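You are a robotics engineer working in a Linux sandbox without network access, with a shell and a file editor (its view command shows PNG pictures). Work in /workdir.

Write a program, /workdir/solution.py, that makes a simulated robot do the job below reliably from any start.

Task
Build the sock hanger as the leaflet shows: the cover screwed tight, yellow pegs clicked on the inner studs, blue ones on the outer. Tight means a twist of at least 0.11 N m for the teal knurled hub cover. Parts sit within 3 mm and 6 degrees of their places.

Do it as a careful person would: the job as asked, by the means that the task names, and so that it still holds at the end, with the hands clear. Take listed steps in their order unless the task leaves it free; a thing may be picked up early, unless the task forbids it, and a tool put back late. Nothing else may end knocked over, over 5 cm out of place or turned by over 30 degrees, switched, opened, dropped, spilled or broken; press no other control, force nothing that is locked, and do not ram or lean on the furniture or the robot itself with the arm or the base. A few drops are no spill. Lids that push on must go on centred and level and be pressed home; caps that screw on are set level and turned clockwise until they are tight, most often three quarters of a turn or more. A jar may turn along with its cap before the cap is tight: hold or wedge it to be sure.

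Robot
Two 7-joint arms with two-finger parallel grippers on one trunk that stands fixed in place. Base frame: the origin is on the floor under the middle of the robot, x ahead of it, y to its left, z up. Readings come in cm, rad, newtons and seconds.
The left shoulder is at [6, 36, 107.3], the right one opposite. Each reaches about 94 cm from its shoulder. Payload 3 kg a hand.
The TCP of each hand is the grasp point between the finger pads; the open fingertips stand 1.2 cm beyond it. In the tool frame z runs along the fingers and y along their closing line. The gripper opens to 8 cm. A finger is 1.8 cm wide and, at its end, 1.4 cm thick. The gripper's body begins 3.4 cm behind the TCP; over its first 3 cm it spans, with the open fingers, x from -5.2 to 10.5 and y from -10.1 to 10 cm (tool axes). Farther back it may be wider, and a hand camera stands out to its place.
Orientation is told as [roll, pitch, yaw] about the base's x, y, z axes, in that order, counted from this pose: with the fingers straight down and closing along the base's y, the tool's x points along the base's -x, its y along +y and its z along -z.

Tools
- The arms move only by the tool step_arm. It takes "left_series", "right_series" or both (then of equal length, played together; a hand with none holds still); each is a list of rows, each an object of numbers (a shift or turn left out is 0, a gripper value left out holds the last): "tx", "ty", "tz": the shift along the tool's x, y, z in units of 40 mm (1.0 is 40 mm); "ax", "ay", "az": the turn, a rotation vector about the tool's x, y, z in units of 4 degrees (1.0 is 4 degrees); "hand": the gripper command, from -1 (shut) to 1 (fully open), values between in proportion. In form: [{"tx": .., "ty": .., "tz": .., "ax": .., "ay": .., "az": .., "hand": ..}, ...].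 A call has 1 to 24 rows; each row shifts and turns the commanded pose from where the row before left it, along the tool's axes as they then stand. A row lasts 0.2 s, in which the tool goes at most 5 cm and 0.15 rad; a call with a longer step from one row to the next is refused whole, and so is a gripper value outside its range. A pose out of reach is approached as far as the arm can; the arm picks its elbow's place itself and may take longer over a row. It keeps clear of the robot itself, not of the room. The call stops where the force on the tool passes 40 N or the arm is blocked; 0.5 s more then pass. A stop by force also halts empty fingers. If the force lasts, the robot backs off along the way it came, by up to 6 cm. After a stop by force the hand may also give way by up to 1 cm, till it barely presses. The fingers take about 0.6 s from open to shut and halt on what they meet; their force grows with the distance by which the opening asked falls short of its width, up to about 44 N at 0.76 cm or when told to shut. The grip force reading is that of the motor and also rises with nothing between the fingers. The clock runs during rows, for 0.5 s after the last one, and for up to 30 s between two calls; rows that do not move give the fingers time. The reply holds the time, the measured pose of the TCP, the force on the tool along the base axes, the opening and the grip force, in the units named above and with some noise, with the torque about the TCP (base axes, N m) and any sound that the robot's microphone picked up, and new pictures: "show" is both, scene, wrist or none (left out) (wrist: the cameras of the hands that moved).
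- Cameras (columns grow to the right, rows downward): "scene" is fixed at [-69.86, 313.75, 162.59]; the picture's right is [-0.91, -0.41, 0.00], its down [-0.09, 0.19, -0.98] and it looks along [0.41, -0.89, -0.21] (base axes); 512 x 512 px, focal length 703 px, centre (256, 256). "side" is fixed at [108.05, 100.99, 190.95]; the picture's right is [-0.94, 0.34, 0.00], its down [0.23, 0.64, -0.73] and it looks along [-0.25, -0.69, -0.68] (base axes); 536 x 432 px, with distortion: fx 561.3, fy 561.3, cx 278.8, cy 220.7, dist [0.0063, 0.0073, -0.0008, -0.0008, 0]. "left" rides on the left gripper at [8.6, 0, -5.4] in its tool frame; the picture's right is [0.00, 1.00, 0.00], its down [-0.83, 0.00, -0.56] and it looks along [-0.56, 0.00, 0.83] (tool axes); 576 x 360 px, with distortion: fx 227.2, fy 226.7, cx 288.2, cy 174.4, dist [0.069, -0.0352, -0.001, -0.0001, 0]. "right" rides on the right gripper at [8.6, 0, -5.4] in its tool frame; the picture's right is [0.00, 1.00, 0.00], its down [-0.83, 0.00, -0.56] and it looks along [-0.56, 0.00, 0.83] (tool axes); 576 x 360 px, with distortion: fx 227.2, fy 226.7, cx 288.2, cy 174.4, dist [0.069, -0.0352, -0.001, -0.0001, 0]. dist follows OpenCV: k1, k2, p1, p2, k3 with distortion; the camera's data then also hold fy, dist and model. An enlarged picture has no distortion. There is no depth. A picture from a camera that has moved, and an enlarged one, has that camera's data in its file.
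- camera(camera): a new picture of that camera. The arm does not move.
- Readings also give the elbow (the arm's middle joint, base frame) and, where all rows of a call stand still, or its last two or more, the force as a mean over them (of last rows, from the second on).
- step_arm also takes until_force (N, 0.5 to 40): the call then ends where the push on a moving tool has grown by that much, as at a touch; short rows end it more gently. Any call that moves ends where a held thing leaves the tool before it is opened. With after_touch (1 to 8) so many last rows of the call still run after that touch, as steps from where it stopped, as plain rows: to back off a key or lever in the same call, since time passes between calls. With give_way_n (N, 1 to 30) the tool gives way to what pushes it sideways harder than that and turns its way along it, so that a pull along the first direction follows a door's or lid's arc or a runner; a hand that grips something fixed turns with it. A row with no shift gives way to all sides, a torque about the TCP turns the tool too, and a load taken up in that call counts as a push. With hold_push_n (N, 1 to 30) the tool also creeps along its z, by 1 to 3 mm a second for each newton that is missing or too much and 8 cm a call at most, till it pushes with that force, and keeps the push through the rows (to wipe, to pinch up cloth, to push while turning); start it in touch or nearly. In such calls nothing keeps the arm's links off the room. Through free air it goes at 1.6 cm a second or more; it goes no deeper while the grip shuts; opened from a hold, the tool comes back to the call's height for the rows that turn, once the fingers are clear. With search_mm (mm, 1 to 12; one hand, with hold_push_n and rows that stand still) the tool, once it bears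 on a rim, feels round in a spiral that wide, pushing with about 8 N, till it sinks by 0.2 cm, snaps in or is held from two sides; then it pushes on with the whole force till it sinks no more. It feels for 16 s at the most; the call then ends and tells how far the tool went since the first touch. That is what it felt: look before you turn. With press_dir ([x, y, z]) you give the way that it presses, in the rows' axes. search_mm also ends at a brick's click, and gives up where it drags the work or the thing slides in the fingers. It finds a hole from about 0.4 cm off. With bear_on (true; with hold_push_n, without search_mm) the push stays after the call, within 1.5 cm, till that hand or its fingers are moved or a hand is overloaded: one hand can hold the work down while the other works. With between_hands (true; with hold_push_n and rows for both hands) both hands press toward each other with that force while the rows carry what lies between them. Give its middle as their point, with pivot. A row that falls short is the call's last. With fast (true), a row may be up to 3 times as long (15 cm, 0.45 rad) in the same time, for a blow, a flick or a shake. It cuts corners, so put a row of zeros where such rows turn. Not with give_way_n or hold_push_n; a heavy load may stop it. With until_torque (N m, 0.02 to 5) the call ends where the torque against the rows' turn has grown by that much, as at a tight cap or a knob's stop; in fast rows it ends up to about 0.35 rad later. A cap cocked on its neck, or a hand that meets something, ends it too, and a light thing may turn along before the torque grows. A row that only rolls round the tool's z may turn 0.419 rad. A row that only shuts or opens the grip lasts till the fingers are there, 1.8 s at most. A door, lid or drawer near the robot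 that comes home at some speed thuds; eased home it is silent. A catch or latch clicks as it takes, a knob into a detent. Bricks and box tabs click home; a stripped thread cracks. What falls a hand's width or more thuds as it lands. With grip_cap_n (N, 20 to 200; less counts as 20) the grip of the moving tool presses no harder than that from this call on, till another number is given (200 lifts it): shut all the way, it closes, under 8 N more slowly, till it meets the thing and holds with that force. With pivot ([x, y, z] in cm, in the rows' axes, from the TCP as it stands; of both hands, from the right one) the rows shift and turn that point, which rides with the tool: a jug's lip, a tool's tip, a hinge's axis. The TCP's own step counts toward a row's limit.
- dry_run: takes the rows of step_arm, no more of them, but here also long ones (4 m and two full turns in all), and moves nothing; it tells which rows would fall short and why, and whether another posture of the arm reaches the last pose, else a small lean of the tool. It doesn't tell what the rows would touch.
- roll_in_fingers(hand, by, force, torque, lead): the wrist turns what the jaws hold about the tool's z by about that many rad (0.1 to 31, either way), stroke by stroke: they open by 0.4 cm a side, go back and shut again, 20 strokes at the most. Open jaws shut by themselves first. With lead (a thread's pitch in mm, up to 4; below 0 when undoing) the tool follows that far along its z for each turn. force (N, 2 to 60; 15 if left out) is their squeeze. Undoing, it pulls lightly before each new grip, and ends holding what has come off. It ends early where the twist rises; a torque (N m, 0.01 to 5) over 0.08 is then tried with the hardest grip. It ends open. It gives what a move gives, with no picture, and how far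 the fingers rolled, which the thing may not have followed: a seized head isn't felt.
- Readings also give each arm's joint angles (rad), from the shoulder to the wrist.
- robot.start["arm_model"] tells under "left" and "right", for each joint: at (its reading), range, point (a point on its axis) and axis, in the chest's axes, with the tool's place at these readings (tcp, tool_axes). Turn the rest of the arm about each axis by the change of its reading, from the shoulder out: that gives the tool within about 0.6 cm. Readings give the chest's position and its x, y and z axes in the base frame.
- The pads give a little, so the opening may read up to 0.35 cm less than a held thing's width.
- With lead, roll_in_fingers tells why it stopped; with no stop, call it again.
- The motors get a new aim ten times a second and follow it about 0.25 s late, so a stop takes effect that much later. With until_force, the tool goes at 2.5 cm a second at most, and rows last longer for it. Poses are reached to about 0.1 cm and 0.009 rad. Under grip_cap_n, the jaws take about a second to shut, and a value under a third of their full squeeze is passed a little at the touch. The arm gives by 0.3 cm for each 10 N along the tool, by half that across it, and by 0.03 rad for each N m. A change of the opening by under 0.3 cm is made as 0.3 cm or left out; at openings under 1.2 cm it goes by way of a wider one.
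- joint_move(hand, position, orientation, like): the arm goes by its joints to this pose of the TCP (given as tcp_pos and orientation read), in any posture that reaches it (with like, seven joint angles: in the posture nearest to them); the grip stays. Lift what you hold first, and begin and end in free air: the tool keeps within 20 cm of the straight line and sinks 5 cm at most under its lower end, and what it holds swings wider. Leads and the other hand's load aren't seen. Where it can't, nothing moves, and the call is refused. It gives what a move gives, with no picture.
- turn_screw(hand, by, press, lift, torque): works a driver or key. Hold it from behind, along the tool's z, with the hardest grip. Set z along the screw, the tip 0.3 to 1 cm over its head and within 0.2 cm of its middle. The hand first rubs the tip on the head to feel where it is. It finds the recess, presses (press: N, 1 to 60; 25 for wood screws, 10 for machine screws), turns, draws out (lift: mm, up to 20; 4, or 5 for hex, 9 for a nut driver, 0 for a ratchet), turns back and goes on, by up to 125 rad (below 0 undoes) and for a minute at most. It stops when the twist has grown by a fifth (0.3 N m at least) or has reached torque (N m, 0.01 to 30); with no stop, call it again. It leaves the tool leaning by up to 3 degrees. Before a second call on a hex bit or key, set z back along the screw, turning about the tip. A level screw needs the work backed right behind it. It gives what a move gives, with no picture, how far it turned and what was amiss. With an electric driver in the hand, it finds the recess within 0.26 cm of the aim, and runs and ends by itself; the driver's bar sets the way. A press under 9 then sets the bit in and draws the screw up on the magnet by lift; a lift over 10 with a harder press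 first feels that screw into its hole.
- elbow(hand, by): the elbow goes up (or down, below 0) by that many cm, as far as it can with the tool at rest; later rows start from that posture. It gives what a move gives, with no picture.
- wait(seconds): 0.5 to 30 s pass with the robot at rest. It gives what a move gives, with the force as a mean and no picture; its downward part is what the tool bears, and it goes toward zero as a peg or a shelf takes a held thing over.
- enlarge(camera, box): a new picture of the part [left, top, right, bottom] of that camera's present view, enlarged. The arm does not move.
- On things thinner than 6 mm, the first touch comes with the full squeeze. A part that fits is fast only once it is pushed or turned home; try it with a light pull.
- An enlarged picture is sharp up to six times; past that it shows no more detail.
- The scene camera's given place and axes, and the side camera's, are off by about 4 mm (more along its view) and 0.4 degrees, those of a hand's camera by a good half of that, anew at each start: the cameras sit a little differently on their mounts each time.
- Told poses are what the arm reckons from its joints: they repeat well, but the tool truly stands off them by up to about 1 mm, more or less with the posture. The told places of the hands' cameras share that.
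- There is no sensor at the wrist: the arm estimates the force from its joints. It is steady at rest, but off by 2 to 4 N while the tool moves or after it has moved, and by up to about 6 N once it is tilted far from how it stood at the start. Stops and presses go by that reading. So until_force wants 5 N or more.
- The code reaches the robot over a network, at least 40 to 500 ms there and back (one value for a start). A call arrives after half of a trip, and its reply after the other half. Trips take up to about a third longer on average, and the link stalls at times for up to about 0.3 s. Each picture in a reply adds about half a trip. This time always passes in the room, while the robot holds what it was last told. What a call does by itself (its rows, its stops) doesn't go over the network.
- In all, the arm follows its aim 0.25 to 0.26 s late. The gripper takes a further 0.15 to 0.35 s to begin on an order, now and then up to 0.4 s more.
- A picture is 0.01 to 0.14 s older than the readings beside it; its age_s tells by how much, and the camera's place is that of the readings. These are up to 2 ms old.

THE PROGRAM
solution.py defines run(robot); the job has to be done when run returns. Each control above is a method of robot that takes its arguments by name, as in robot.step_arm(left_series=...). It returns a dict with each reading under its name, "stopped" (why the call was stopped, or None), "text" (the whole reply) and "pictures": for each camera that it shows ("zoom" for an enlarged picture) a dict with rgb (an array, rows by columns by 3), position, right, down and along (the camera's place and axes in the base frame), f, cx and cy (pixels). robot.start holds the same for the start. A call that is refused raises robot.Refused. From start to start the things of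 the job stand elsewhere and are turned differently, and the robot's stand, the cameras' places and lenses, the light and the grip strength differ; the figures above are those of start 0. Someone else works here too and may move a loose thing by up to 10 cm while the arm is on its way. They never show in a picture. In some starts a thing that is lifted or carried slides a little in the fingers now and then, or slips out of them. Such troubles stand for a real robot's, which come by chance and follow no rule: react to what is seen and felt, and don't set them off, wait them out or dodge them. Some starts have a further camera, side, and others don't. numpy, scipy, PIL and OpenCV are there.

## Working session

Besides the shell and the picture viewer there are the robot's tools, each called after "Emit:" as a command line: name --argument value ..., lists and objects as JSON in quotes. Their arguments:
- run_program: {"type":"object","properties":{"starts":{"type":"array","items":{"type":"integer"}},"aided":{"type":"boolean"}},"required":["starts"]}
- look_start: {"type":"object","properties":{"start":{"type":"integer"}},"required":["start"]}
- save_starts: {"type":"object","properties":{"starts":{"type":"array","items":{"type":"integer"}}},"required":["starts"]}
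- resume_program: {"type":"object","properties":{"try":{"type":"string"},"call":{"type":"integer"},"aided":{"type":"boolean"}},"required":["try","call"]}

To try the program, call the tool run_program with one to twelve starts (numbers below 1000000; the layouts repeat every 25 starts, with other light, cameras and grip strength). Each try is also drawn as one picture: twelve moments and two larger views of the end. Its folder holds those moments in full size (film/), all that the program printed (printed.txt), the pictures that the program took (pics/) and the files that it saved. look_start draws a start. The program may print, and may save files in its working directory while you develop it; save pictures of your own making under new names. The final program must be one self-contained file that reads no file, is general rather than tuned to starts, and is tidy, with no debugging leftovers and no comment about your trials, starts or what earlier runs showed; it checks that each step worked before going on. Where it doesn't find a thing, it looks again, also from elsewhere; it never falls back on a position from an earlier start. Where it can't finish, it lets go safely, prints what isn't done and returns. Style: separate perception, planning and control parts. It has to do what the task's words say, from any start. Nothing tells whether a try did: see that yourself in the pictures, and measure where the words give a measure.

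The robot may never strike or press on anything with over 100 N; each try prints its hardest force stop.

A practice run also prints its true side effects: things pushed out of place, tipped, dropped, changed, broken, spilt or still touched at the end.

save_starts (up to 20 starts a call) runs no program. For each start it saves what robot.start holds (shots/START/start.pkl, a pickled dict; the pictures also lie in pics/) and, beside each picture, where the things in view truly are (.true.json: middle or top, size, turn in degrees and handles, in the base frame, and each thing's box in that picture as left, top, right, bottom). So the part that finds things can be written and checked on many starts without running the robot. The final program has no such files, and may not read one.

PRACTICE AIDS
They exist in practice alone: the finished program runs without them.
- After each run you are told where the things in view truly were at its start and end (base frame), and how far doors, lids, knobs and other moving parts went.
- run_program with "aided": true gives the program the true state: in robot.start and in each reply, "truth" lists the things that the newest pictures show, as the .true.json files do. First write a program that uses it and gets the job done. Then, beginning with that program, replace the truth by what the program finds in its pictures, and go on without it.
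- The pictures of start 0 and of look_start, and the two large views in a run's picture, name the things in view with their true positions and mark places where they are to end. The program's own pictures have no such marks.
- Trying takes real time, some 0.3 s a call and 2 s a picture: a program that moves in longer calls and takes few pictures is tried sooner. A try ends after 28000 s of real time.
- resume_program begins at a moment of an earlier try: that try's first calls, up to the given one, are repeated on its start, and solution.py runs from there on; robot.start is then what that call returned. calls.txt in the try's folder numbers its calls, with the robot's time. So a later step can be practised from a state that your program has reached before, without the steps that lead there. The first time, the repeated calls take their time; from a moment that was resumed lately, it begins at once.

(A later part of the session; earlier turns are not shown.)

```bash
cd /workdir && wc -l src/*.py && cat src/00_head.py src/10_geometry.py src/20_shapes_core.py src/25_parts.py
```

```text
   15 src/00_head.py
   73 src/10_geometry.py
  126 src/20_shapes_core.py
  112 src/25_parts.py
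   93 src/30_view.py
  125 src/35_fit.py
  222 src/40_survey.py
   83 src/42_bench.py
  296 src/45_plan.py
  163 src/50_control.py
  212 src/55_handling.py
  301 src/60_job.py
 1821 total
"""Builds the sock hanger: six arms into the hub, the cover screwed tight, then the pegs.

Units are cm, rad and newtons. Poses are 4 x 4 matrices in the robot's base frame.
"""

import copy
import functools
import itertools
import math

import cv2
import numpy as np
from scipy.spatial import ConvexHull
from scipy.spatial.transform import Rotation

# ============================================================================
# Geometry
# ============================================================================

UP = np.array([0.0, 0.0, 1.0])


def rotation(vector):
    return cv2.Rodrigues(np.asarray(vector, float))[0]


def rotvec(matrix):
    return Rotation.from_matrix(matrix).as_rotvec()


def frame(position=(0, 0, 0), axes=None):
    """A 4 x 4 pose."""
    pose = np.eye(4)
    pose[:3, 3] = position
    if axes is not None:
        pose[:3, :3] = axes
    return pose


def flat_frame(x, y, z, yaw):
    return frame((x, y, z), rotation((0, 0, yaw)))


def twist_frame(twist):
    return frame(twist[:3], rotation(twist[3:]))


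def inverse(pose):
    return frame(-pose[:3, :3].T @ pose[:3, 3], pose[:3, :3].T)


def apply(pose, points):
    return np.asarray(points, float) @ pose[:3, :3].T + pose[:3, 3]


def shifted(pose, x=0.0, y=0.0, z=0.0):
    """The pose moved along the base axes."""
    return frame((x, y, z)) @ pose


def yaw_of(pose):
    return math.atan2(pose[1, 0], pose[0, 0])


def wrap(angle, period=2 * math.pi):
    return (angle + period / 2) % period - period / 2


def heading(angle):
    return np.array([math.cos(angle), math.sin(angle)])


def gap(a, b):
    """Distance (cm) and angle (rad) between two poses."""
    change = inverse(a) @ b
    return np.linalg.norm(change[:3, 3]), np.linalg.norm(rotvec(change[:3, :3]))


def hull_of(points):
    """The convex outline of points seen from above."""
    return cv2.convexHull(np.ascontiguousarray(np.asarray(points)[:, :2], np.float32))[:, 0]


def depth_in(outline, point):
    """How far a point lies inside a convex outline (negative outside)."""
    return cv2.pointPolygonTest(outline, (float(point[0]), float(point[1])), True)


# ============================================================================
# Models of the parts and of the gripper
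# ============================================================================


class Shape:
    """A rigid part as a union of convex pieces, with the edges that a camera can trace.

    `solids` are traced and hide what lies behind them, `marks` (flat outlines such as the
    mouth of a hole) are only traced, `screens` only hide, `bulk` only takes up room.
    """

    def __init__(self, solids=(), marks=(), screens=(), bulk=()):
        self.pieces = list(solids) + list(screens) + list(bulk)
        self.hulls, corners, ends, normals, owners = [], [], [], [], []
        count = 0
        for points in solids:
            hull = ConvexHull(points)
            for face, beside in enumerate(hull.neighbors):
                for k, other in enumerate(beside):
                    pair = hull.equations[[face, other], :3]
                    if other > face and pair[0] @ pair[1] < 0.9999:
                        ends.append(np.delete(hull.simplices[face], k) + count)
                        normals.append(pair)
                        owners.append(len(self.hulls))
            self.hulls.append(np.unique(hull.equations.round(6), axis=0))
            corners.append(points)
            count += len(points)
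        for points in marks:
            for k in range(len(points)):
                ends.append(np.array([k, (k + 1) % len(points)]) + count)
                normals.append([UP, UP])
                owners.append(-1)
            corners.append(points)
            count += len(points)
        for points in screens:
            self.hulls.append(np.unique(ConvexHull(points).equations.round(6), axis=0))
            corners.append(points)
        self.corners = np.vstack(corners)
        self.ends, self.normals, self.owners = np.array(ends), np.array(normals), np.array(owners)
        if ends:
            self.sharp = ((self.normals[:, 0] * self.normals[:, 1]).sum(1) < 0.8) | (self.owners < 0)

    def cloud(self):
        return cloud(self.pieces)

    def hides(self, points, eye, margin=-0.004):
        """Which points (own frame) are hidden from the eye by this shape."""
        hidden = np.zeros(len(points), bool)
        for planes in self.hulls:
            start = points @ planes[:, :3].T + planes[:, 3] - margin
            slope = (planes[:, :3] @ eye + planes[:, 3] - margin) - start
            with np.errstate(divide="ignore", invalid="ignore"):
                cross = -start / slope
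            enter = np.where(slope < 0, cross, 0.0).max(1)
            leave = np.where(slope >= 0, cross, 1.0).min(1)
            hidden |= np.maximum(enter, 0.0) < np.minimum(leave, 1.0)
        return hidden

    def trace(self, view, pose, blockers=(), spacing=5.0, everywhere=False):
        """Points on the visible edges: (edge index, fraction along it, own-frame point, tangent)."""
        eye = apply(inverse(pose), view.position)
        a, b = self.corners[self.ends[:, 0]], self.corners[self.ends[:, 1]]
        facing = (self.normals * (eye - a)[:, None]).sum(2) > 0
        edges = np.flatnonzero((facing[:, 0] != facing[:, 1]) | (self.sharp & facing.all(1)))
        length = np.linalg.norm(view.project(apply(pose, a[edges])) - view.project(apply(pose, b[edges])), axis=1)
        total = np.cumsum(np.minimum(length, 2000.0))
        at = np.arange(spacing / 2, total[-1], spacing)
        which = np.searchsorted(total, at)
        part = ((total[which] - at) / np.minimum(length[which], 2000.0))[:, None]
        edges = edges[which]
        points = a[edges] + part * (b[edges] - a[edges])
        world = apply(pose, points)
        keep = view.covers(world) | everywhere
        edges, part, points, world = edges[keep], part[keep], points[keep], world[keep]
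        keep = ~self.hides(points, eye)
        for k, planes in enumerate(self.hulls):
            buried = (points @ planes[:, :3].T + planes[:, 3]).max(1) < 0.005
            keep &= ~buried | (self.owners[edges] == k) | (self.owners[edges] < 0)
        for shape, place in list(blockers) + view.blockers:
            back = inverse(place)
            keep &= ~shape.hides(apply(back, world), apply(back, view.position), margin=0.06)
        tangents = b[edges] - a[edges]
        tangents /= np.linalg.norm(tangents, axis=1, keepdims=True)
        return edges[keep], part[keep], points[keep], tangents[keep]


def box(x0, x1, y0, y1, z0, z1):
    return np.array([(x, y, z) for x in (x0, x1) for y in (y0, y1) for z in (z0, z1)], float)


def ring(radius, z, centre=(0, 0), sides=20):
    a = np.arange(sides) * 2 * math.pi / sides
    radius *= 2 / (1 + math.cos(math.pi / sides))
    return np.stack([centre[0] + radius * np.cos(a), centre[1] + radius * np.sin(a), np.full(sides, z)], 1)


def lathe(profile, centre=(0, 0), sides=20):
    """A convex body of revolution from (radius, height) pairs."""
    return np.vstack([ring(r, z, centre, sides) for r, z in profile])


def slab(outline, half):
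    """An (x, z) outline drawn out to both sides in y."""
    return np.array([(x, y, z) for x, z in outline for y in (-half, half)], float)


def rod(a, b, radius):
    """A level round bar between two points."""
    along = b - a
    bar = lathe([(radius, 0), (radius, np.linalg.norm(along))], sides=12)[:, [2, 0, 1]]
    return apply(flat_frame(*a, math.atan2(along[1], along[0])), bar)


def cloud(pieces, spacing=0.6):
    """Points all over convex pieces."""
    points = []
    for piece in pieces:
        axes = [np.linspace(a, b, 2 + int((b - a) / spacing)) for a, b in zip(piece.min(0), piece.max(0))]
        grid, planes = np.array(list(itertools.product(*axes))), ConvexHull(piece).equations
        depth = (grid @ planes[:, :3].T + planes[:, 3]).max(1)
        points += [piece, grid[(depth < 1e-6) & (depth > -0.9 * spacing)]]
    return np.vstack(points)


# Dimensions of the parts. Each part's origin is at its underside: the hub's and the cover's on
# their axis (the hub's x along the spoke that lies 30 degrees clockwise of the hook), an arm's
# under its hole with x along it, a peg's in its socket with x across its wide side.
SPOKES = 6
HUB_RADIUS, PIN_CIRCLE, PIN_TOP, POST_TOP = 4.97, 3.1, 1.27, 2.8
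HOOK_LINE = apply(flat_frame(0, 0, 0.415, math.pi / 6), [(4.9, 0, 0), (8.29, 0, 0)] + [
    (11.2 + 2.38 * math.cos(a), 2.38 * math.sin(a), 0) for a in np.linspace(-2.26, 1.47, 8)])
ARM_ROOT, ARM_MIDDLE, ARM_END, ARM_SIDE, STUD_TOP = -0.9, 5.9, 12.7, 1.4, 2.3
STUDS = {"yellow": 5.7, "blue": 11.5}
COVER_RADIUS, COVER_TOP, THREAD_START, THREAD_TURNS = 4.19, 2.1, 2.0, 3
PEG_TOP = 6.4
BOARD_HALF, BOARD_TOP = (9.97, 7.97), 0.8
BOARD_PINS = [np.array([x, y, BOARD_TOP]) for x in (-7.5, -2.5, 2.5, 7.5) for y in (-5.5, 0.0, 5.5)]
STAR_RADIUS = PIN_CIRCLE + ARM_END


def spoke_frame(index):
    """The place of an arm in the hub's frame."""
    return flat_frame(0, 0, 0, index * 2 * math.pi / SPOKES) @ frame((PIN_CIRCLE, 0, 0))


def seat_frame(kind, spoke, skew=0.0):
    """The place of a part in the hub's frame; `skew` is how far its arm is turned in its channel."""
    if kind == "cover":
        return frame((0, 0, ARM_SIDE))
    return spoke_frame(spoke) @ flat_frame(0, 0, 0, skew) @ frame((STUDS[kind], 0, ARM_SIDE) if kind in STUDS else (0, 0, 0))


def disc_pieces():
    wedge = [(x, y, z) for x, y in ((1.72, 0), (4.585, 1.745), (4.945, 0), (4.585, -1.745)) for z in (0.1, 0.89)]
    return [lathe([(HUB_RADIUS, 0), (HUB_RADIUS, 0.34)], sides=32)] + [
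        apply(flat_frame(0, 0, 0, (k + 0.5) * math.pi / 3), wedge) for k in range(SPOKES)]


def post_pieces():
    pin = lathe([(0.36, 0.1), (0.36, 1.19), (0.28, PIN_TOP)], sides=16)
    post = lathe([(0.4, 0.5), (0.4, POST_TOP - 0.11), (0.3, POST_TOP - 0.02)], sides=16)
    return [lathe([(1.19, 0.1), (1.19, 1.26)], sides=24), post] + [apply(spoke_frame(k), pin) for k in range(SPOKES)]


def hook_pieces():
    return [rod(a, b, 0.36) for a, b in zip(HOOK_LINE, HOOK_LINE[1:])]


def arm_pieces():
    pieces = [box(ARM_ROOT, 2.11, -0.7, 0.7, 0.4, ARM_SIDE), box(2.11, ARM_END - 0.03, -0.68, 0.68, 0.08, 1.35)]
    return pieces + [lathe([(0.3, 1.0), (0.3, 2.21), (0.22, 2.29)], (x, 0), 16) for x in STUDS.values()]


def cover_pieces():
    return [lathe([(COVER_RADIUS, 0), (COVER_RADIUS, 0.27)], sides=40),
            lathe([(1.59, 0.1), (1.59, COVER_TOP - 0.17), (1.45, COVER_TOP - 0.04)], sides=32)]


def peg_pieces():
    jaw = [[(0.74, 1.44), (1.045, 1.44), (0.72, 3.53), (0.257, 3.53)],
           [(0.257, 3.53), (0.72, 3.53), (0.785, 4.9), (0.76, 5.0), (0.305, 5.0), (0.02, 4.55)],
           [(0.305, 5.0), (0.76, 5.0), (0.39, PEG_TOP - 0.02), (0.02, 6.08), (0.02, 5.43)]]
    spring = lathe([(0.41, -0.645), (0.41, 0.645)])[:, [0, 2, 1]] + (0, 0, 3.61)
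    pieces = [lathe([(0.65, 0), (0.65, 1.21), (0.24, 1.4)], sides=24), lathe([(0.24, 1.39), (0.24, 3.3)], sides=12), spring]
    return pieces + [slab(outline, 0.59) * (side, 1, 1) for outline in jaw for side in (1, -1)]


HUB = Shape(disc_pieces() + post_pieces(), bulk=hook_pieces())
HUB_OUTLINE = Shape(disc_pieces() + hook_pieces())
ARM = Shape(arm_pieces(), marks=[ring(0.4, ARM_SIDE)])
COVER = Shape(cover_pieces())
PEG = Shape(peg_pieces())
BOARD = Shape([box(-BOARD_HALF[0], BOARD_HALF[0], -BOARD_HALF[1], BOARD_HALF[1], 0, BOARD_TOP)])
SHAPES = {"hub": HUB, "arm": ARM, "cover": COVER, "yellow": PEG, "blue": PEG, "board": BOARD}


class Thing:
    """A part at a place."""

    def __init__(self, kind, pose):
        self.kind, self.shape, self.pose = kind, SHAPES[kind], pose

    @property
    def corners(self):
        return apply(self.pose, self.shape.corners)

    @property
    def outline(self):
        return hull_of(apply(self.pose, np.vstack(self.shape.pieces)))

    @property
    def middle(self):
        return apply(self.pose, (self.shape.corners.min(0) + self.shape.corners.max(0)) / 2)


# The gripper, in its tool frame.
FINGERTIP, FINGER_HALF, FINGER_THICKNESS = 1.2, 0.9, 1.4
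CAMERA_HOUSING = box(2.3, 10.5, -2.2, 2.2, -9, -4.1)


def gripper_pieces(opening):
    pieces = [box(-2.3, 2.3, -10.2, 10.2, -10, -3.4), box(-5.2, -2.3, -1.8, 1.8, -8, -3.6)]
    for side in (1, -1):
        inner = opening / 2
        pad = box(-FINGER_HALF, FINGER_HALF, inner, inner + FINGER_THICKNESS, -0.6, FINGERTIP)
        stem = np.vstack([box(-0.95, 0.95, inner + 0.6, inner + 1.45, -0.7, -0.6),
                          box(-1.1, 1.1, inner + 1.0, inner + 2.65, -3.4, -2.2)])
        pieces += [pad * (1, side, 1), stem * (1, side, 1)]
    return pieces


@functools.lru_cache(maxsize=None)
def gripper_cloud(opening):
    return cloud(gripper_pieces(opening) + [CAMERA_HOUSING], 0.7)
```

```bash
cd /workdir && cat src/30_view.py src/35_fit.py src/40_survey.py
```

```text
# ============================================================================
# Perception
# ============================================================================

GAMMA = 2.0


def even_tones(light):
    """Light on a scale on which edges in shadow count as much as bright ones."""
    return 22 * np.sqrt(255 * light ** (1 / GAMMA) + 8.0)


class View:
    """One picture with its camera; `mount` corrects the told place and axes of the camera."""

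    def __init__(self, picture, mount=np.zeros(6), blockers=()):
        self.rgb = np.ascontiguousarray(picture["rgb"])
        self.told = frame(picture["position"], np.array([picture[k] for k in ("right", "down", "along")]).T)
        self.focal = np.array([picture["f"], picture.get("fy", picture["f"])], float)
        self.centre = np.array([picture["cx"], picture["cy"]], float) - 0.5
        self.dist = np.array(picture["dist"], float) if "dist" in picture else None
        self.size = np.array(self.rgb.shape[1::-1])
        self.blockers = list(blockers)
        self.light = cv2.GaussianBlur((self.rgb.astype(np.float32) / 255) ** GAMMA, (0, 0), 0.8)
        self.remount(mount)

    def remount(self, mount):
        self.pose = self.told @ twist_frame(mount)
        self.position = self.pose[:3, 3]

    def tints(self):
        """The same picture in pure colours, free of shading and shadows."""
        view, tones = copy.copy(self), self.light ** (1 / GAMMA) + 0.02
        view.light = (1.5 * tones / tones.sum(2, keepdims=True)) ** GAMMA
        return view

    def local(self, points):
        return (points - self.position) @ self.pose[:3, :3]

    def project(self, points):
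        local = self.local(np.asarray(points, float))
        depth = np.maximum(local[..., 2], 0.5)
        x, y = local[..., 0] / depth, local[..., 1] / depth
        if self.dist is not None:
            k1, k2, p1, p2, k3 = self.dist
            r2 = np.minimum(x * x + y * y, 2.4)
            gain = 1 + r2 * (k1 + r2 * (k2 + r2 * k3))
            x, y = (x * gain + 2 * p1 * x * y + p2 * (r2 + 2 * x * x),
                    y * gain + p1 * (r2 + 2 * y * y) + 2 * p2 * x * y)
        return np.stack([x, y], -1) * self.focal + self.centre

    def covers(self, points, border=4):
        pixels = self.project(points)
        return (self.local(points)[..., 2] > 1) & ((pixels > border) & (pixels < self.size - 1 - border)).all(-1)

    def scale(self, point):
        """Pixels per cm at that point."""
        return self.focal[0] / max(self.local(np.asarray(point, float))[2], 1.0)

    def sample(self, pixels, image=None):
        """Colours at an (n, m, 2) array of pixels."""
        pixels = pixels.astype(np.float32)
        return cv2.remap(self.light if image is None else image, pixels[..., 0], pixels[..., 1],
                         cv2.INTER_LINEAR, borderMode=cv2.BORDER_REPLICATE)


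def edge_normals(view, pose, points, tangents):
    """Pixels of own-frame points, and the unit vectors across and along their edges."""
    pixels = view.project(apply(pose, points))
    along = view.project(apply(pose, points + 0.01 * tangents)) - pixels
    along /= np.linalg.norm(along, axis=1, keepdims=True) + 1e-9
    return pixels, along[:, ::-1] * (1, -1), along


def find_edges(view, pixels, across, along, reach):
    """For each pixel the offset to the best image edge within reach, and that edge's strength."""
    span = int(math.ceil(reach * 1.5)) + 4
    steps = np.arange(-span, span + 1)
    line = pixels[:, None] + steps[None, :, None] * across[:, None]
    light = sum(view.sample(line + k * along[:, None]) for k in (-2.5, -1.25, 0, 1.25, 2.5)) / 5
    rows = np.arange(len(pixels))
    strength, slope = (np.linalg.norm(p[:, 2:] - p[:, :-2], axis=2) / 2 for p in (even_tones(light), light))
    middle = strength[:, 2:-2]
    peak = (middle >= strength[:, 1:-3]) & (middle >= strength[:, 3:-1])
    merit = np.where(peak, middle, 0) * np.exp(-(steps[3:-3] / reach) ** 2)
    best = merit.argmax(1) + 2
    found = np.where(merit.max(1) > 0, strength[rows, best], 0.0)
    best += slope[rows[:, None], best[:, None] + (-1, 0, 1)].argmax(1) - 1
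    left, middle, right = (slope[rows, best + k] for k in (-1, 0, 1))
    fine = np.clip(0.5 * (left - right) / np.minimum(left - 2 * middle + right, -1e-7), -0.5, 0.5)
    return steps[best + 1] + fine, found


class Fit:
    """A fitted pose; `support` is the share of the part's visible edges that the picture confirms."""

    def __init__(self, pose, support, count):
        self.pose, self.support, self.count = pose, support, count


ON_TABLE = (2.0, 2.0, 0.03, 0.0, 0.0, 0.3)
ROUND = (2.0, 2.0, 0.03, 0.0, 0.0, 0.0)
STAGES = (0.3, 0.2, 0.12, 0.07, 0.04, 0.03)


def match_edges(shape, pose, view, reach, blockers=()):
    """Own-frame edge points with their pixels, normals, offsets to the image edges and weights."""
    points, tangents = shape.trace(view, pose, blockers, spacing=4.0)[2:]
    if len(points) == 0:
        return None
    pixels, across, along = edge_normals(view, pose, points, tangents)
    reach = max(reach * view.scale(apply(pose, points.mean(0))), 1.6)
    offset, strength = find_edges(view, pixels, across, along, reach)
    return points, pixels, across, offset, np.clip((strength - 1.5) / 6, 0, 1), reach


def robust_step(slopes, offsets, weights, widths, drift, sigma):
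    """The parameter step that best explains the offsets, under a Gaussian prior."""
    step = np.zeros(len(sigma))
    for _ in range(5):
        weight = weights / (1 + ((offsets - slopes @ step) / widths) ** 2) ** 2 / (20 + 10 * widths ** 2)
        step = np.linalg.solve(slopes.T @ (slopes * weight[:, None]) + np.diag(sigma ** -2.0),
                               slopes.T @ (weight * offsets) - drift / sigma ** 2)
    return step


def fit_pose(shape, start, views, sigma=ON_TABLE, stages=STAGES, blockers=(), basis=np.eye(4)):
    """Refines a pose on image edges; sigma is the freedom along and about the axes of a basis in the part's frame."""
    sigma = np.array(sigma, float)
    free = np.flatnonzero(sigma)
    twist = np.zeros(6)

    def placed(change):
        return start @ basis @ twist_frame(change) @ inverse(basis)

    for reach in stages:
        rows = []
        for view in views:
            found = match_edges(shape, placed(twist), view, reach, blockers)
            if found:
                points, pixels, across, offset, weight, width = found
                slopes = [((view.project(apply(placed(twist + 1e-4 * np.eye(6)[k]), points)) - pixels) * across).sum(1)
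                          for k in free]
                rows.append((np.array(slopes).T / 1e-4, offset, weight, np.full(len(offset), 0.5 * width)))
        if not rows:
            return Fit(start, 0.0, 0)
        twist[free] += robust_step(*map(np.concatenate, zip(*rows)), twist[free], sigma[free])
    return rate_pose(shape, placed(twist), views, blockers)


def rate_pose(shape, pose, views, blockers=()):
    hits = []
    for view in views:
        found = match_edges(shape, pose, view, 0.12, blockers)
        if found:
            hits.append(found[4] * (np.abs(found[3]) < max(0.4 * found[5], 1.0)))
    hits = np.concatenate(hits) if hits else np.zeros(0)
    return Fit(pose, float(hits.mean()) if len(hits) else 0.0, len(hits))


def search_pose(shape, start, view, spans, step, blockers=(), basis=np.eye(4), lever=5.0):
    """The best pose on a grid round the start; spans are half widths along and about the axes of the basis."""
    points, tangents = shape.trace(view, start, blockers, spacing=6.0)[2:]
    if len(points) < 10:
        return start
    pick = np.linspace(0, len(points) - 1, min(len(points), 300)).astype(int)
    points, tangents = points[pick], tangents[pick]
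    across = edge_normals(view, start, points, tangents)[1].astype(np.float32)
    blur = max(0.5 * step * view.scale(apply(start, points.mean(0))), 0.7)
    image = cv2.GaussianBlur(even_tones(view.light), (0, 0), blur)
    slope_u, slope_v = (cv2.Sobel(image, cv2.CV_32F, a, b) * (blur / 8) for a, b in ((1, 0), (0, 1)))
    axes = [np.linspace(-span, span, 2 * int(math.ceil(span * (1 if k < 3 else lever) / step)) + 1)
            for k, span in enumerate(spans)]
    shifts = np.array(list(itertools.product(*axes[:3])))
    best = (-np.inf, start)
    for turn in itertools.product(*axes[3:]):
        turned = apply(inverse(basis), points) @ rotation(turn).T
        pixels = view.project(apply(start @ basis, turned[None] + shifts[:, None]))
        du, dv = view.sample(pixels, slope_u), view.sample(pixels, slope_v)
        square = np.linalg.norm(du * across[:, :1] + dv * across[:, 1:], axis=2)
        skew = np.linalg.norm(du * across[:, 1:] - dv * across[:, :1], axis=2)
        score = (np.maximum(square - skew, 0) / (square + 10)).mean(1)
        k = score.argmax()
        if score[k] > best[0]:
            best = (score[k], start @ basis @ frame(shifts[k], rotation(turn)) @ inverse(basis))
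    return best[1]


def fit_mount(shape, poses, views, mount):
    """The camera's error on its mount, and the part's pose, from several views of one resting part."""
    count = len(views)
    sigma = np.array([0.3] * 3 + [0.004] * 3 + [3.0, 3.0, 3.0, 0.5] + [0.03] * (3 * count))
    start = poses[0]
    state = np.concatenate([mount, np.zeros(4 + 3 * count)])

    def arrange(values, k):
        views[k].remount(values[:6])
        return shifted(start @ flat_frame(*values[6:10]), *values[10 + 3 * k:13 + 3 * k])

    for stage, reach in enumerate((0.06, 0.08, 0.06, 0.04, 0.03, 0.03)):
        rows = []
        for k, view in enumerate(views):
            pose = arrange(state, k)
            points, pixels, across, offset, weight, width = match_edges(shape, pose if stage else poses[k], view, reach)
            target = pixels + offset[:, None] * across
            pixels = view.project(apply(pose, points))
            slopes = []
            for nudge in 1e-4 * np.eye(len(state)):
                moved = apply(arrange(state + nudge, k), points)
                slopes.append(((view.project(moved) - pixels) * across).sum(1) / 1e-4)
            rows.append((np.array(slopes).T, ((target - pixels) * across).sum(1), weight,
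                         np.full(len(offset), 0.5 * width if stage else 15.0)))
        state += robust_step(*map(np.concatenate, zip(*rows)), state, sigma)
    for view in views:
        view.remount(state[:6])
    return state[:6], start @ flat_frame(*state[6:10])


HUES = {"wood": (12, 34, 0.5), "yellow": (36, 62, 0.5), "teal": (168, 203, 0.25), "blue": (208, 245, 0.4)}

# Maps of the table top: rows run along x, columns along y.
MAP_CORNER, MAP_CELL, MAP_SIZE = np.array([42.0, -62.0]), 0.2, (320, 620)
MAP_POINTS = MAP_CORNER + MAP_CELL * np.indices(MAP_SIZE).transpose(1, 2, 0)


def map_value(layer, points):
    cells = np.clip(((points[..., :2] - MAP_CORNER) / MAP_CELL).round().astype(int), 0, np.array(MAP_SIZE) - 1)
    return layer[cells[..., 0], cells[..., 1]]


def map_paint(layer, outline, value):
    cv2.fillConvexPoly(layer, ((outline - MAP_CORNER) / MAP_CELL).round().astype(np.int32)[:, ::-1], value)


def map_peak(layer):
    return MAP_POINTS[np.unravel_index(layer.argmax(), layer.shape)]


def map_disc(diameter):
    return cv2.getStructuringElement(cv2.MORPH_ELLIPSE, (int(diameter / MAP_CELL) | 1,) * 2)


def map_blobs(mask):
    """The points of each connected patch, the largest first."""
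    count, labels = cv2.connectedComponents(mask.astype(np.uint8))
    return sorted((MAP_POINTS[labels == k] for k in range(1, count)), key=len, reverse=True)


def silhouette(view, things, margin):
    """The pixels that (shape, pose) pairs cover, widened by `margin` pixels."""
    mask = np.zeros(view.rgb.shape[:2], np.uint8)
    for shape, pose in things:
        for piece in shape.pieces:
            points = apply(pose, piece)
            points = points[view.local(points)[:, 2] > 0.5]
            if len(points) > 2:
                cv2.fillConvexPoly(mask, cv2.convexHull(view.project(points).round().astype(np.int32)), 1)
    return cv2.dilate(mask, np.ones((2 * margin + 1,) * 2, np.uint8)) > 0


def colour_layers(view):
    """Pictures of where each of the parts' colours shows, balanced on the grey of the table."""
    rgb = 255 * view.light ** (1 / GAMMA)
    pale = np.ptp(rgb, axis=2) < 0.3 * rgb.max(2)
    grey = np.median(rgb[pale & (rgb.max(2) > 35)], axis=0) if pale.mean() > 0.1 else np.full(3, 90.0)
    hue, saturation, value = cv2.split(cv2.cvtColor((rgb / grey).astype(np.float32), cv2.COLOR_RGB2HSV))
    layers = {name: (hue > low) & (hue < high) & (saturation > least) & (value > 0.15)
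              for name, (low, high, least) in HUES.items()}
    layers["grey"] = (saturation < 0.13) & (value > 0.4)
    layers["white"] = np.log(np.clip((rgb / grey).min(2), 0.6, 4.0))
    layers["open"] = ~silhouette(view, view.blockers, 6)
    return {name: layer.astype(np.float32) for name, layer in layers.items()}


class Survey:
    """Pictures from above, merged into maps of the table top."""

    def __init__(self, views, table=None):
        self.views = views
        self.layers = [colour_layers(view) for view in views]
        self.table = self.measure_table() if table is None else table
        self.top = self.find_top()
        self.backdrop = self.find_backdrop()
        inside = np.zeros(MAP_SIZE, np.uint8)
        map_paint(inside, self.top + (-6, 0), 1)
        self.field = (inside > 0) & (self.backdrop == 0)

    def stack(self, name, z, stride=1):
        """One layer of every picture laid on the level z, and where each picture shows that level."""
        grid = MAP_POINTS[::stride, ::stride]
        points = np.dstack([grid, np.full(grid.shape[:2], z)])
        values, seen = [], []
        for view, layers in zip(self.views, self.layers):
            pixels = view.project(points)
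            values.append(view.sample(pixels, layers[name]))
            seen.append(view.sample(pixels, layers["open"]) * view.covers(points))
        return np.array(values), np.array(seen, np.float32)

    def merged(self, name, height):
        """The layer at a height over the table; pictures from straight above count most."""
        values, seen = self.stack(name, self.table + height)
        for weight, view in zip(seen, self.views):
            slant = ((MAP_POINTS - view.position[:2]) ** 2).sum(2) / (view.position[2] - self.table) ** 2
            weight /= (1 + slant) ** 4
        return (values * seen).sum(0) / (seen.sum(0) + 1e-6)

    def share(self, name, bodies):
        """For each row of points the share that shows the colour, over all pictures that hold it."""
        shown, seen = 0.0, 1e-6
        for view, layers in zip(self.views, self.layers):
            pixels = view.project(bodies)
            weight = view.sample(pixels, layers["open"]) * view.covers(bodies)
            shown, seen = shown + (view.sample(pixels, layers[name]) * weight).sum(1), seen + weight.sum(1)
        return shown / seen

    def nearest_views(self, point, count=2):
        views = [view for view in self.views if view.covers(point, 30)]
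        return sorted(views, key=lambda view: np.linalg.norm(view.position - point))[:count]

    def measure_table(self):
        """The level at which the teal parts of all pictures fall on each other."""
        def agreement(z):
            values, seen = self.stack("teal", z + 0.7, stride=2)
            shared = (values * seen).sum(0)
            return (shared ** 2 - ((values * seen) ** 2).sum(0)).sum() / ((shared * (seen.sum(0) - 1)).sum() + 1)

        coarse = max(np.arange(62.0, 88.0), key=agreement)
        return max(coarse + np.arange(-0.8, 0.9, 0.2), key=agreement)

    def find_top(self):
        """The outline of the table top: its near edge, and as far as its grey goes to both sides."""
        grey = self.merged("grey", 0)
        ys = np.arange(-45.0, 45.0, 0.5)

        def contrast(edge):
            line = np.stack([edge[0] + edge[1] * ys, ys], 1)
            return sum(np.sign(d) * map_value(grey, line + (d, 0)).mean() for d in (-2.0, -1.0, -0.3, 0.3, 1.0, 2.0))

        x, slope = max(itertools.product(np.arange(45.0, 66.0, 0.2), np.arange(-0.12, 0.121, 0.01)), key=contrast)
        rows = (MAP_POINTS[:, 0, 0] > x + 3) & (MAP_POINTS[:, 0, 0] < x + 25)
        ys = MAP_POINTS[0, grey[rows].mean(0) > 0.6, 1]
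        far = MAP_POINTS[-1, 0, 0]
        return hull_of([(x + slope * y + ahead, y) for y in (ys.min(), ys.max()) for ahead in (0, far - x)])

    def find_backdrop(self):
        """Heights of what stands along the far side, the leaflet above all, taken as a steep ramp."""
        other = (self.merged("white", 0) > 0.4) | (self.merged("yellow", 0) > 0.5)
        other = cv2.morphologyEx(other.astype(np.uint8), cv2.MORPH_OPEN, map_disc(2.6))
        mask = np.zeros(MAP_SIZE, np.uint8)
        for points in map_blobs(other):
            if points[:, 0].max() > MAP_POINTS[-1, 0, 0] - 3:
                map_paint(mask, hull_of(np.vstack([points, points + (20, 0)])), 1)
        return np.minimum(1.5 * MAP_CELL * cv2.distanceTransform(mask, cv2.DIST_L2, 5), 30)

    def teal(self):
        return (self.merged("teal", 0.6) * self.field).astype(np.float32)

    def hub(self):
        """The pose of the teal disc that has a hook, or None."""
        teal = cv2.GaussianBlur(self.teal(), (0, 0), 1.0)
        discs = cv2.filter2D(teal, -1, map_disc(2 * HUB_RADIUS) / map_disc(2 * HUB_RADIUS).sum(dtype=np.float32))
        inner = discs > 0.8 * cv2.dilate(discs, map_disc(8.0))
        centres = MAP_POINTS[::2, ::2][(inner & (discs > 0.45))[::2, ::2]]
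        line = np.vstack([np.linspace(a, b, 2 + int(math.dist(a, b)))[1:] for a, b in zip(HOOK_LINE, HOOK_LINE[1:])])
        side = np.cross(np.gradient(line, axis=0), UP)
        side *= 1.1 / np.linalg.norm(side, axis=1, keepdims=True)
        best = (0.25, None)
        for yaw in np.radians(np.arange(0, 360, 2.0)) if len(centres) else ():
            on, left, right = (map_value(teal, centres[:, None] + apply(flat_frame(0, 0, 0, yaw), points)[:, :2])
                               for points in (line, line + side, line - side))
            score = (on - np.maximum(left, right)).mean(1) * map_value(discs, centres)
            if score.max() > best[0]:
                best = (score.max(), flat_frame(*centres[score.argmax()], self.table, yaw))
        return best[1]

    def cover(self, hub):
        """The pose that the loose cover has if it lies flat; it is taken to lie on the hub if no other teal shows."""
        teal = self.teal()
        disc = map_disc(2 * COVER_RADIUS) / map_disc(2 * COVER_RADIUS).sum(dtype=np.float32)
        beside = teal * (np.linalg.norm(MAP_POINTS - hub[:2, 3], axis=2) > HUB_RADIUS + 0.5)
        whole, extra = (cv2.filter2D(layer, -1, disc) for layer in (teal, beside))
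        centre = map_peak(whole + 0.5 * extra - (extra < 0.08) * (1 + 0.02 * np.linalg.norm(MAP_POINTS - hub[:2, 3], axis=2))
                          - (whole < 0.6) * 2)
        pose = flat_frame(*centre, self.table, 0)
        return fit_pose(COVER, pose, self.nearest_views(pose[:3, 3]), ROUND).pose

    def bars(self, count, spared=()):
        """Up to `count` white bars of an arm's size, as arm poses; `spared` outlines are left out."""
        white = self.merged("white", 1.2)
        ridge = np.clip(cv2.morphologyEx(white, cv2.MORPH_TOPHAT, map_disc(3.4)) / 0.45, 0, 1).astype(np.float32)
        ridge *= self.field
        for outline in spared:
            map_paint(ridge, outline, 0)
        offsets = (np.indices((75, 75)).transpose(1, 2, 0) - 37) * MAP_CELL
        angles = np.radians(np.arange(0, 180, 3.0))
        scores = []
        for angle in angles:
            along, across = np.abs(offsets @ heading(angle)), np.abs(offsets @ heading(angle + math.pi / 2))
            core, flank = (along < 6.9) & (across < 0.6), (along < 6.9) & (across > 1.1) & (across < 1.7)
            scores.append(cv2.filter2D(ridge, -1, (core / core.sum() - 0.7 * flank / flank.sum()).astype(np.float32)))
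        scores, bars = np.array(scores), []
        while scores.max() > 0.45 and len(bars) < count:
            k, *cell = np.unravel_index(scores.argmax(), scores.shape)
            middle, angle = MAP_POINTS[tuple(cell)], angles[k]
            offset = MAP_POINTS - middle
            taken = (np.abs(offset @ heading(angle)) < 9) & (np.abs(offset @ heading(angle + math.pi / 2)) < 1.2)
            for j in np.flatnonzero(np.abs(wrap(angles - angle, math.pi)) < 0.35):
                scores[j][taken] = 0
            if depth_in(self.top, middle) > -1:
                bars.append(self.arm_on_bar(white, middle, angle))
        return bars

    def arm_on_bar(self, white, middle, angle):
        """The arm's pose, its hole being the darker of the bar's two ends."""
        poses = [flat_frame(*middle, self.table, angle + turn) @ frame((-ARM_MIDDLE, 0, 0)) for turn in (0, math.pi)]
        pose = fit_pose(ARM, poses[0], self.nearest_views(np.append(middle, self.table)), basis=frame((ARM_MIDDLE, 0, 0))).pose
        poses = [pose, pose @ flat_frame(2 * ARM_MIDDLE, 0, 0, math.pi)]
        hole = [(x, y, 0) for x in (-0.2, 0, 0.2) for y in (-0.15, 0.15)]
        return min(poses, key=lambda pose: map_value(white, apply(pose, hole)).mean())

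    def board(self):
        """The pose of the wooden board that the pegs stand on, or None."""
        values, seen = self.stack("wood", self.table + BOARD_TOP)
        wood = cv2.morphologyEx(((values * seen).max(0) > 0.6).astype(np.uint8), cv2.MORPH_OPEN, map_disc(0.8))
        for points in map_blobs(cv2.morphologyEx(wood * self.field, cv2.MORPH_CLOSE, map_disc(2.4))):
            centre, size, angle = cv2.minAreaRect(points.astype(np.float32))
            if min(size) > 1.5 * BOARD_HALF[1] and max(size) < 2.6 * BOARD_HALF[0]:
                pose = flat_frame(*centre, self.table, math.radians(angle + 90 * (size[0] < size[1])))
                return fit_pose(BOARD, pose, self.nearest_views(pose[:3, 3]), stages=(0.6,) + STAGES).pose
        return None

    def standing_peg(self, pose):
        """The peg that stands near this pose, or None."""
        shifts = np.array(list(itertools.product(np.arange(-0.6, 0.7, 0.2), np.arange(-0.6, 0.7, 0.2), [0.0])))
        body = np.array([(x, y, z) for x in (-0.45, 0.45) for y in (-0.3, 0.3) for z in (2.4, 3.0, 4.2, 5.0, 5.8)])
        shares = {colour: self.share(colour, apply(pose, shifts[:, None] + body)) for colour in STUDS}
        colour = max(shares, key=lambda name: shares[name].max())
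        return Thing(colour, pose) if shares[colour].max() > 0.68 else None
```

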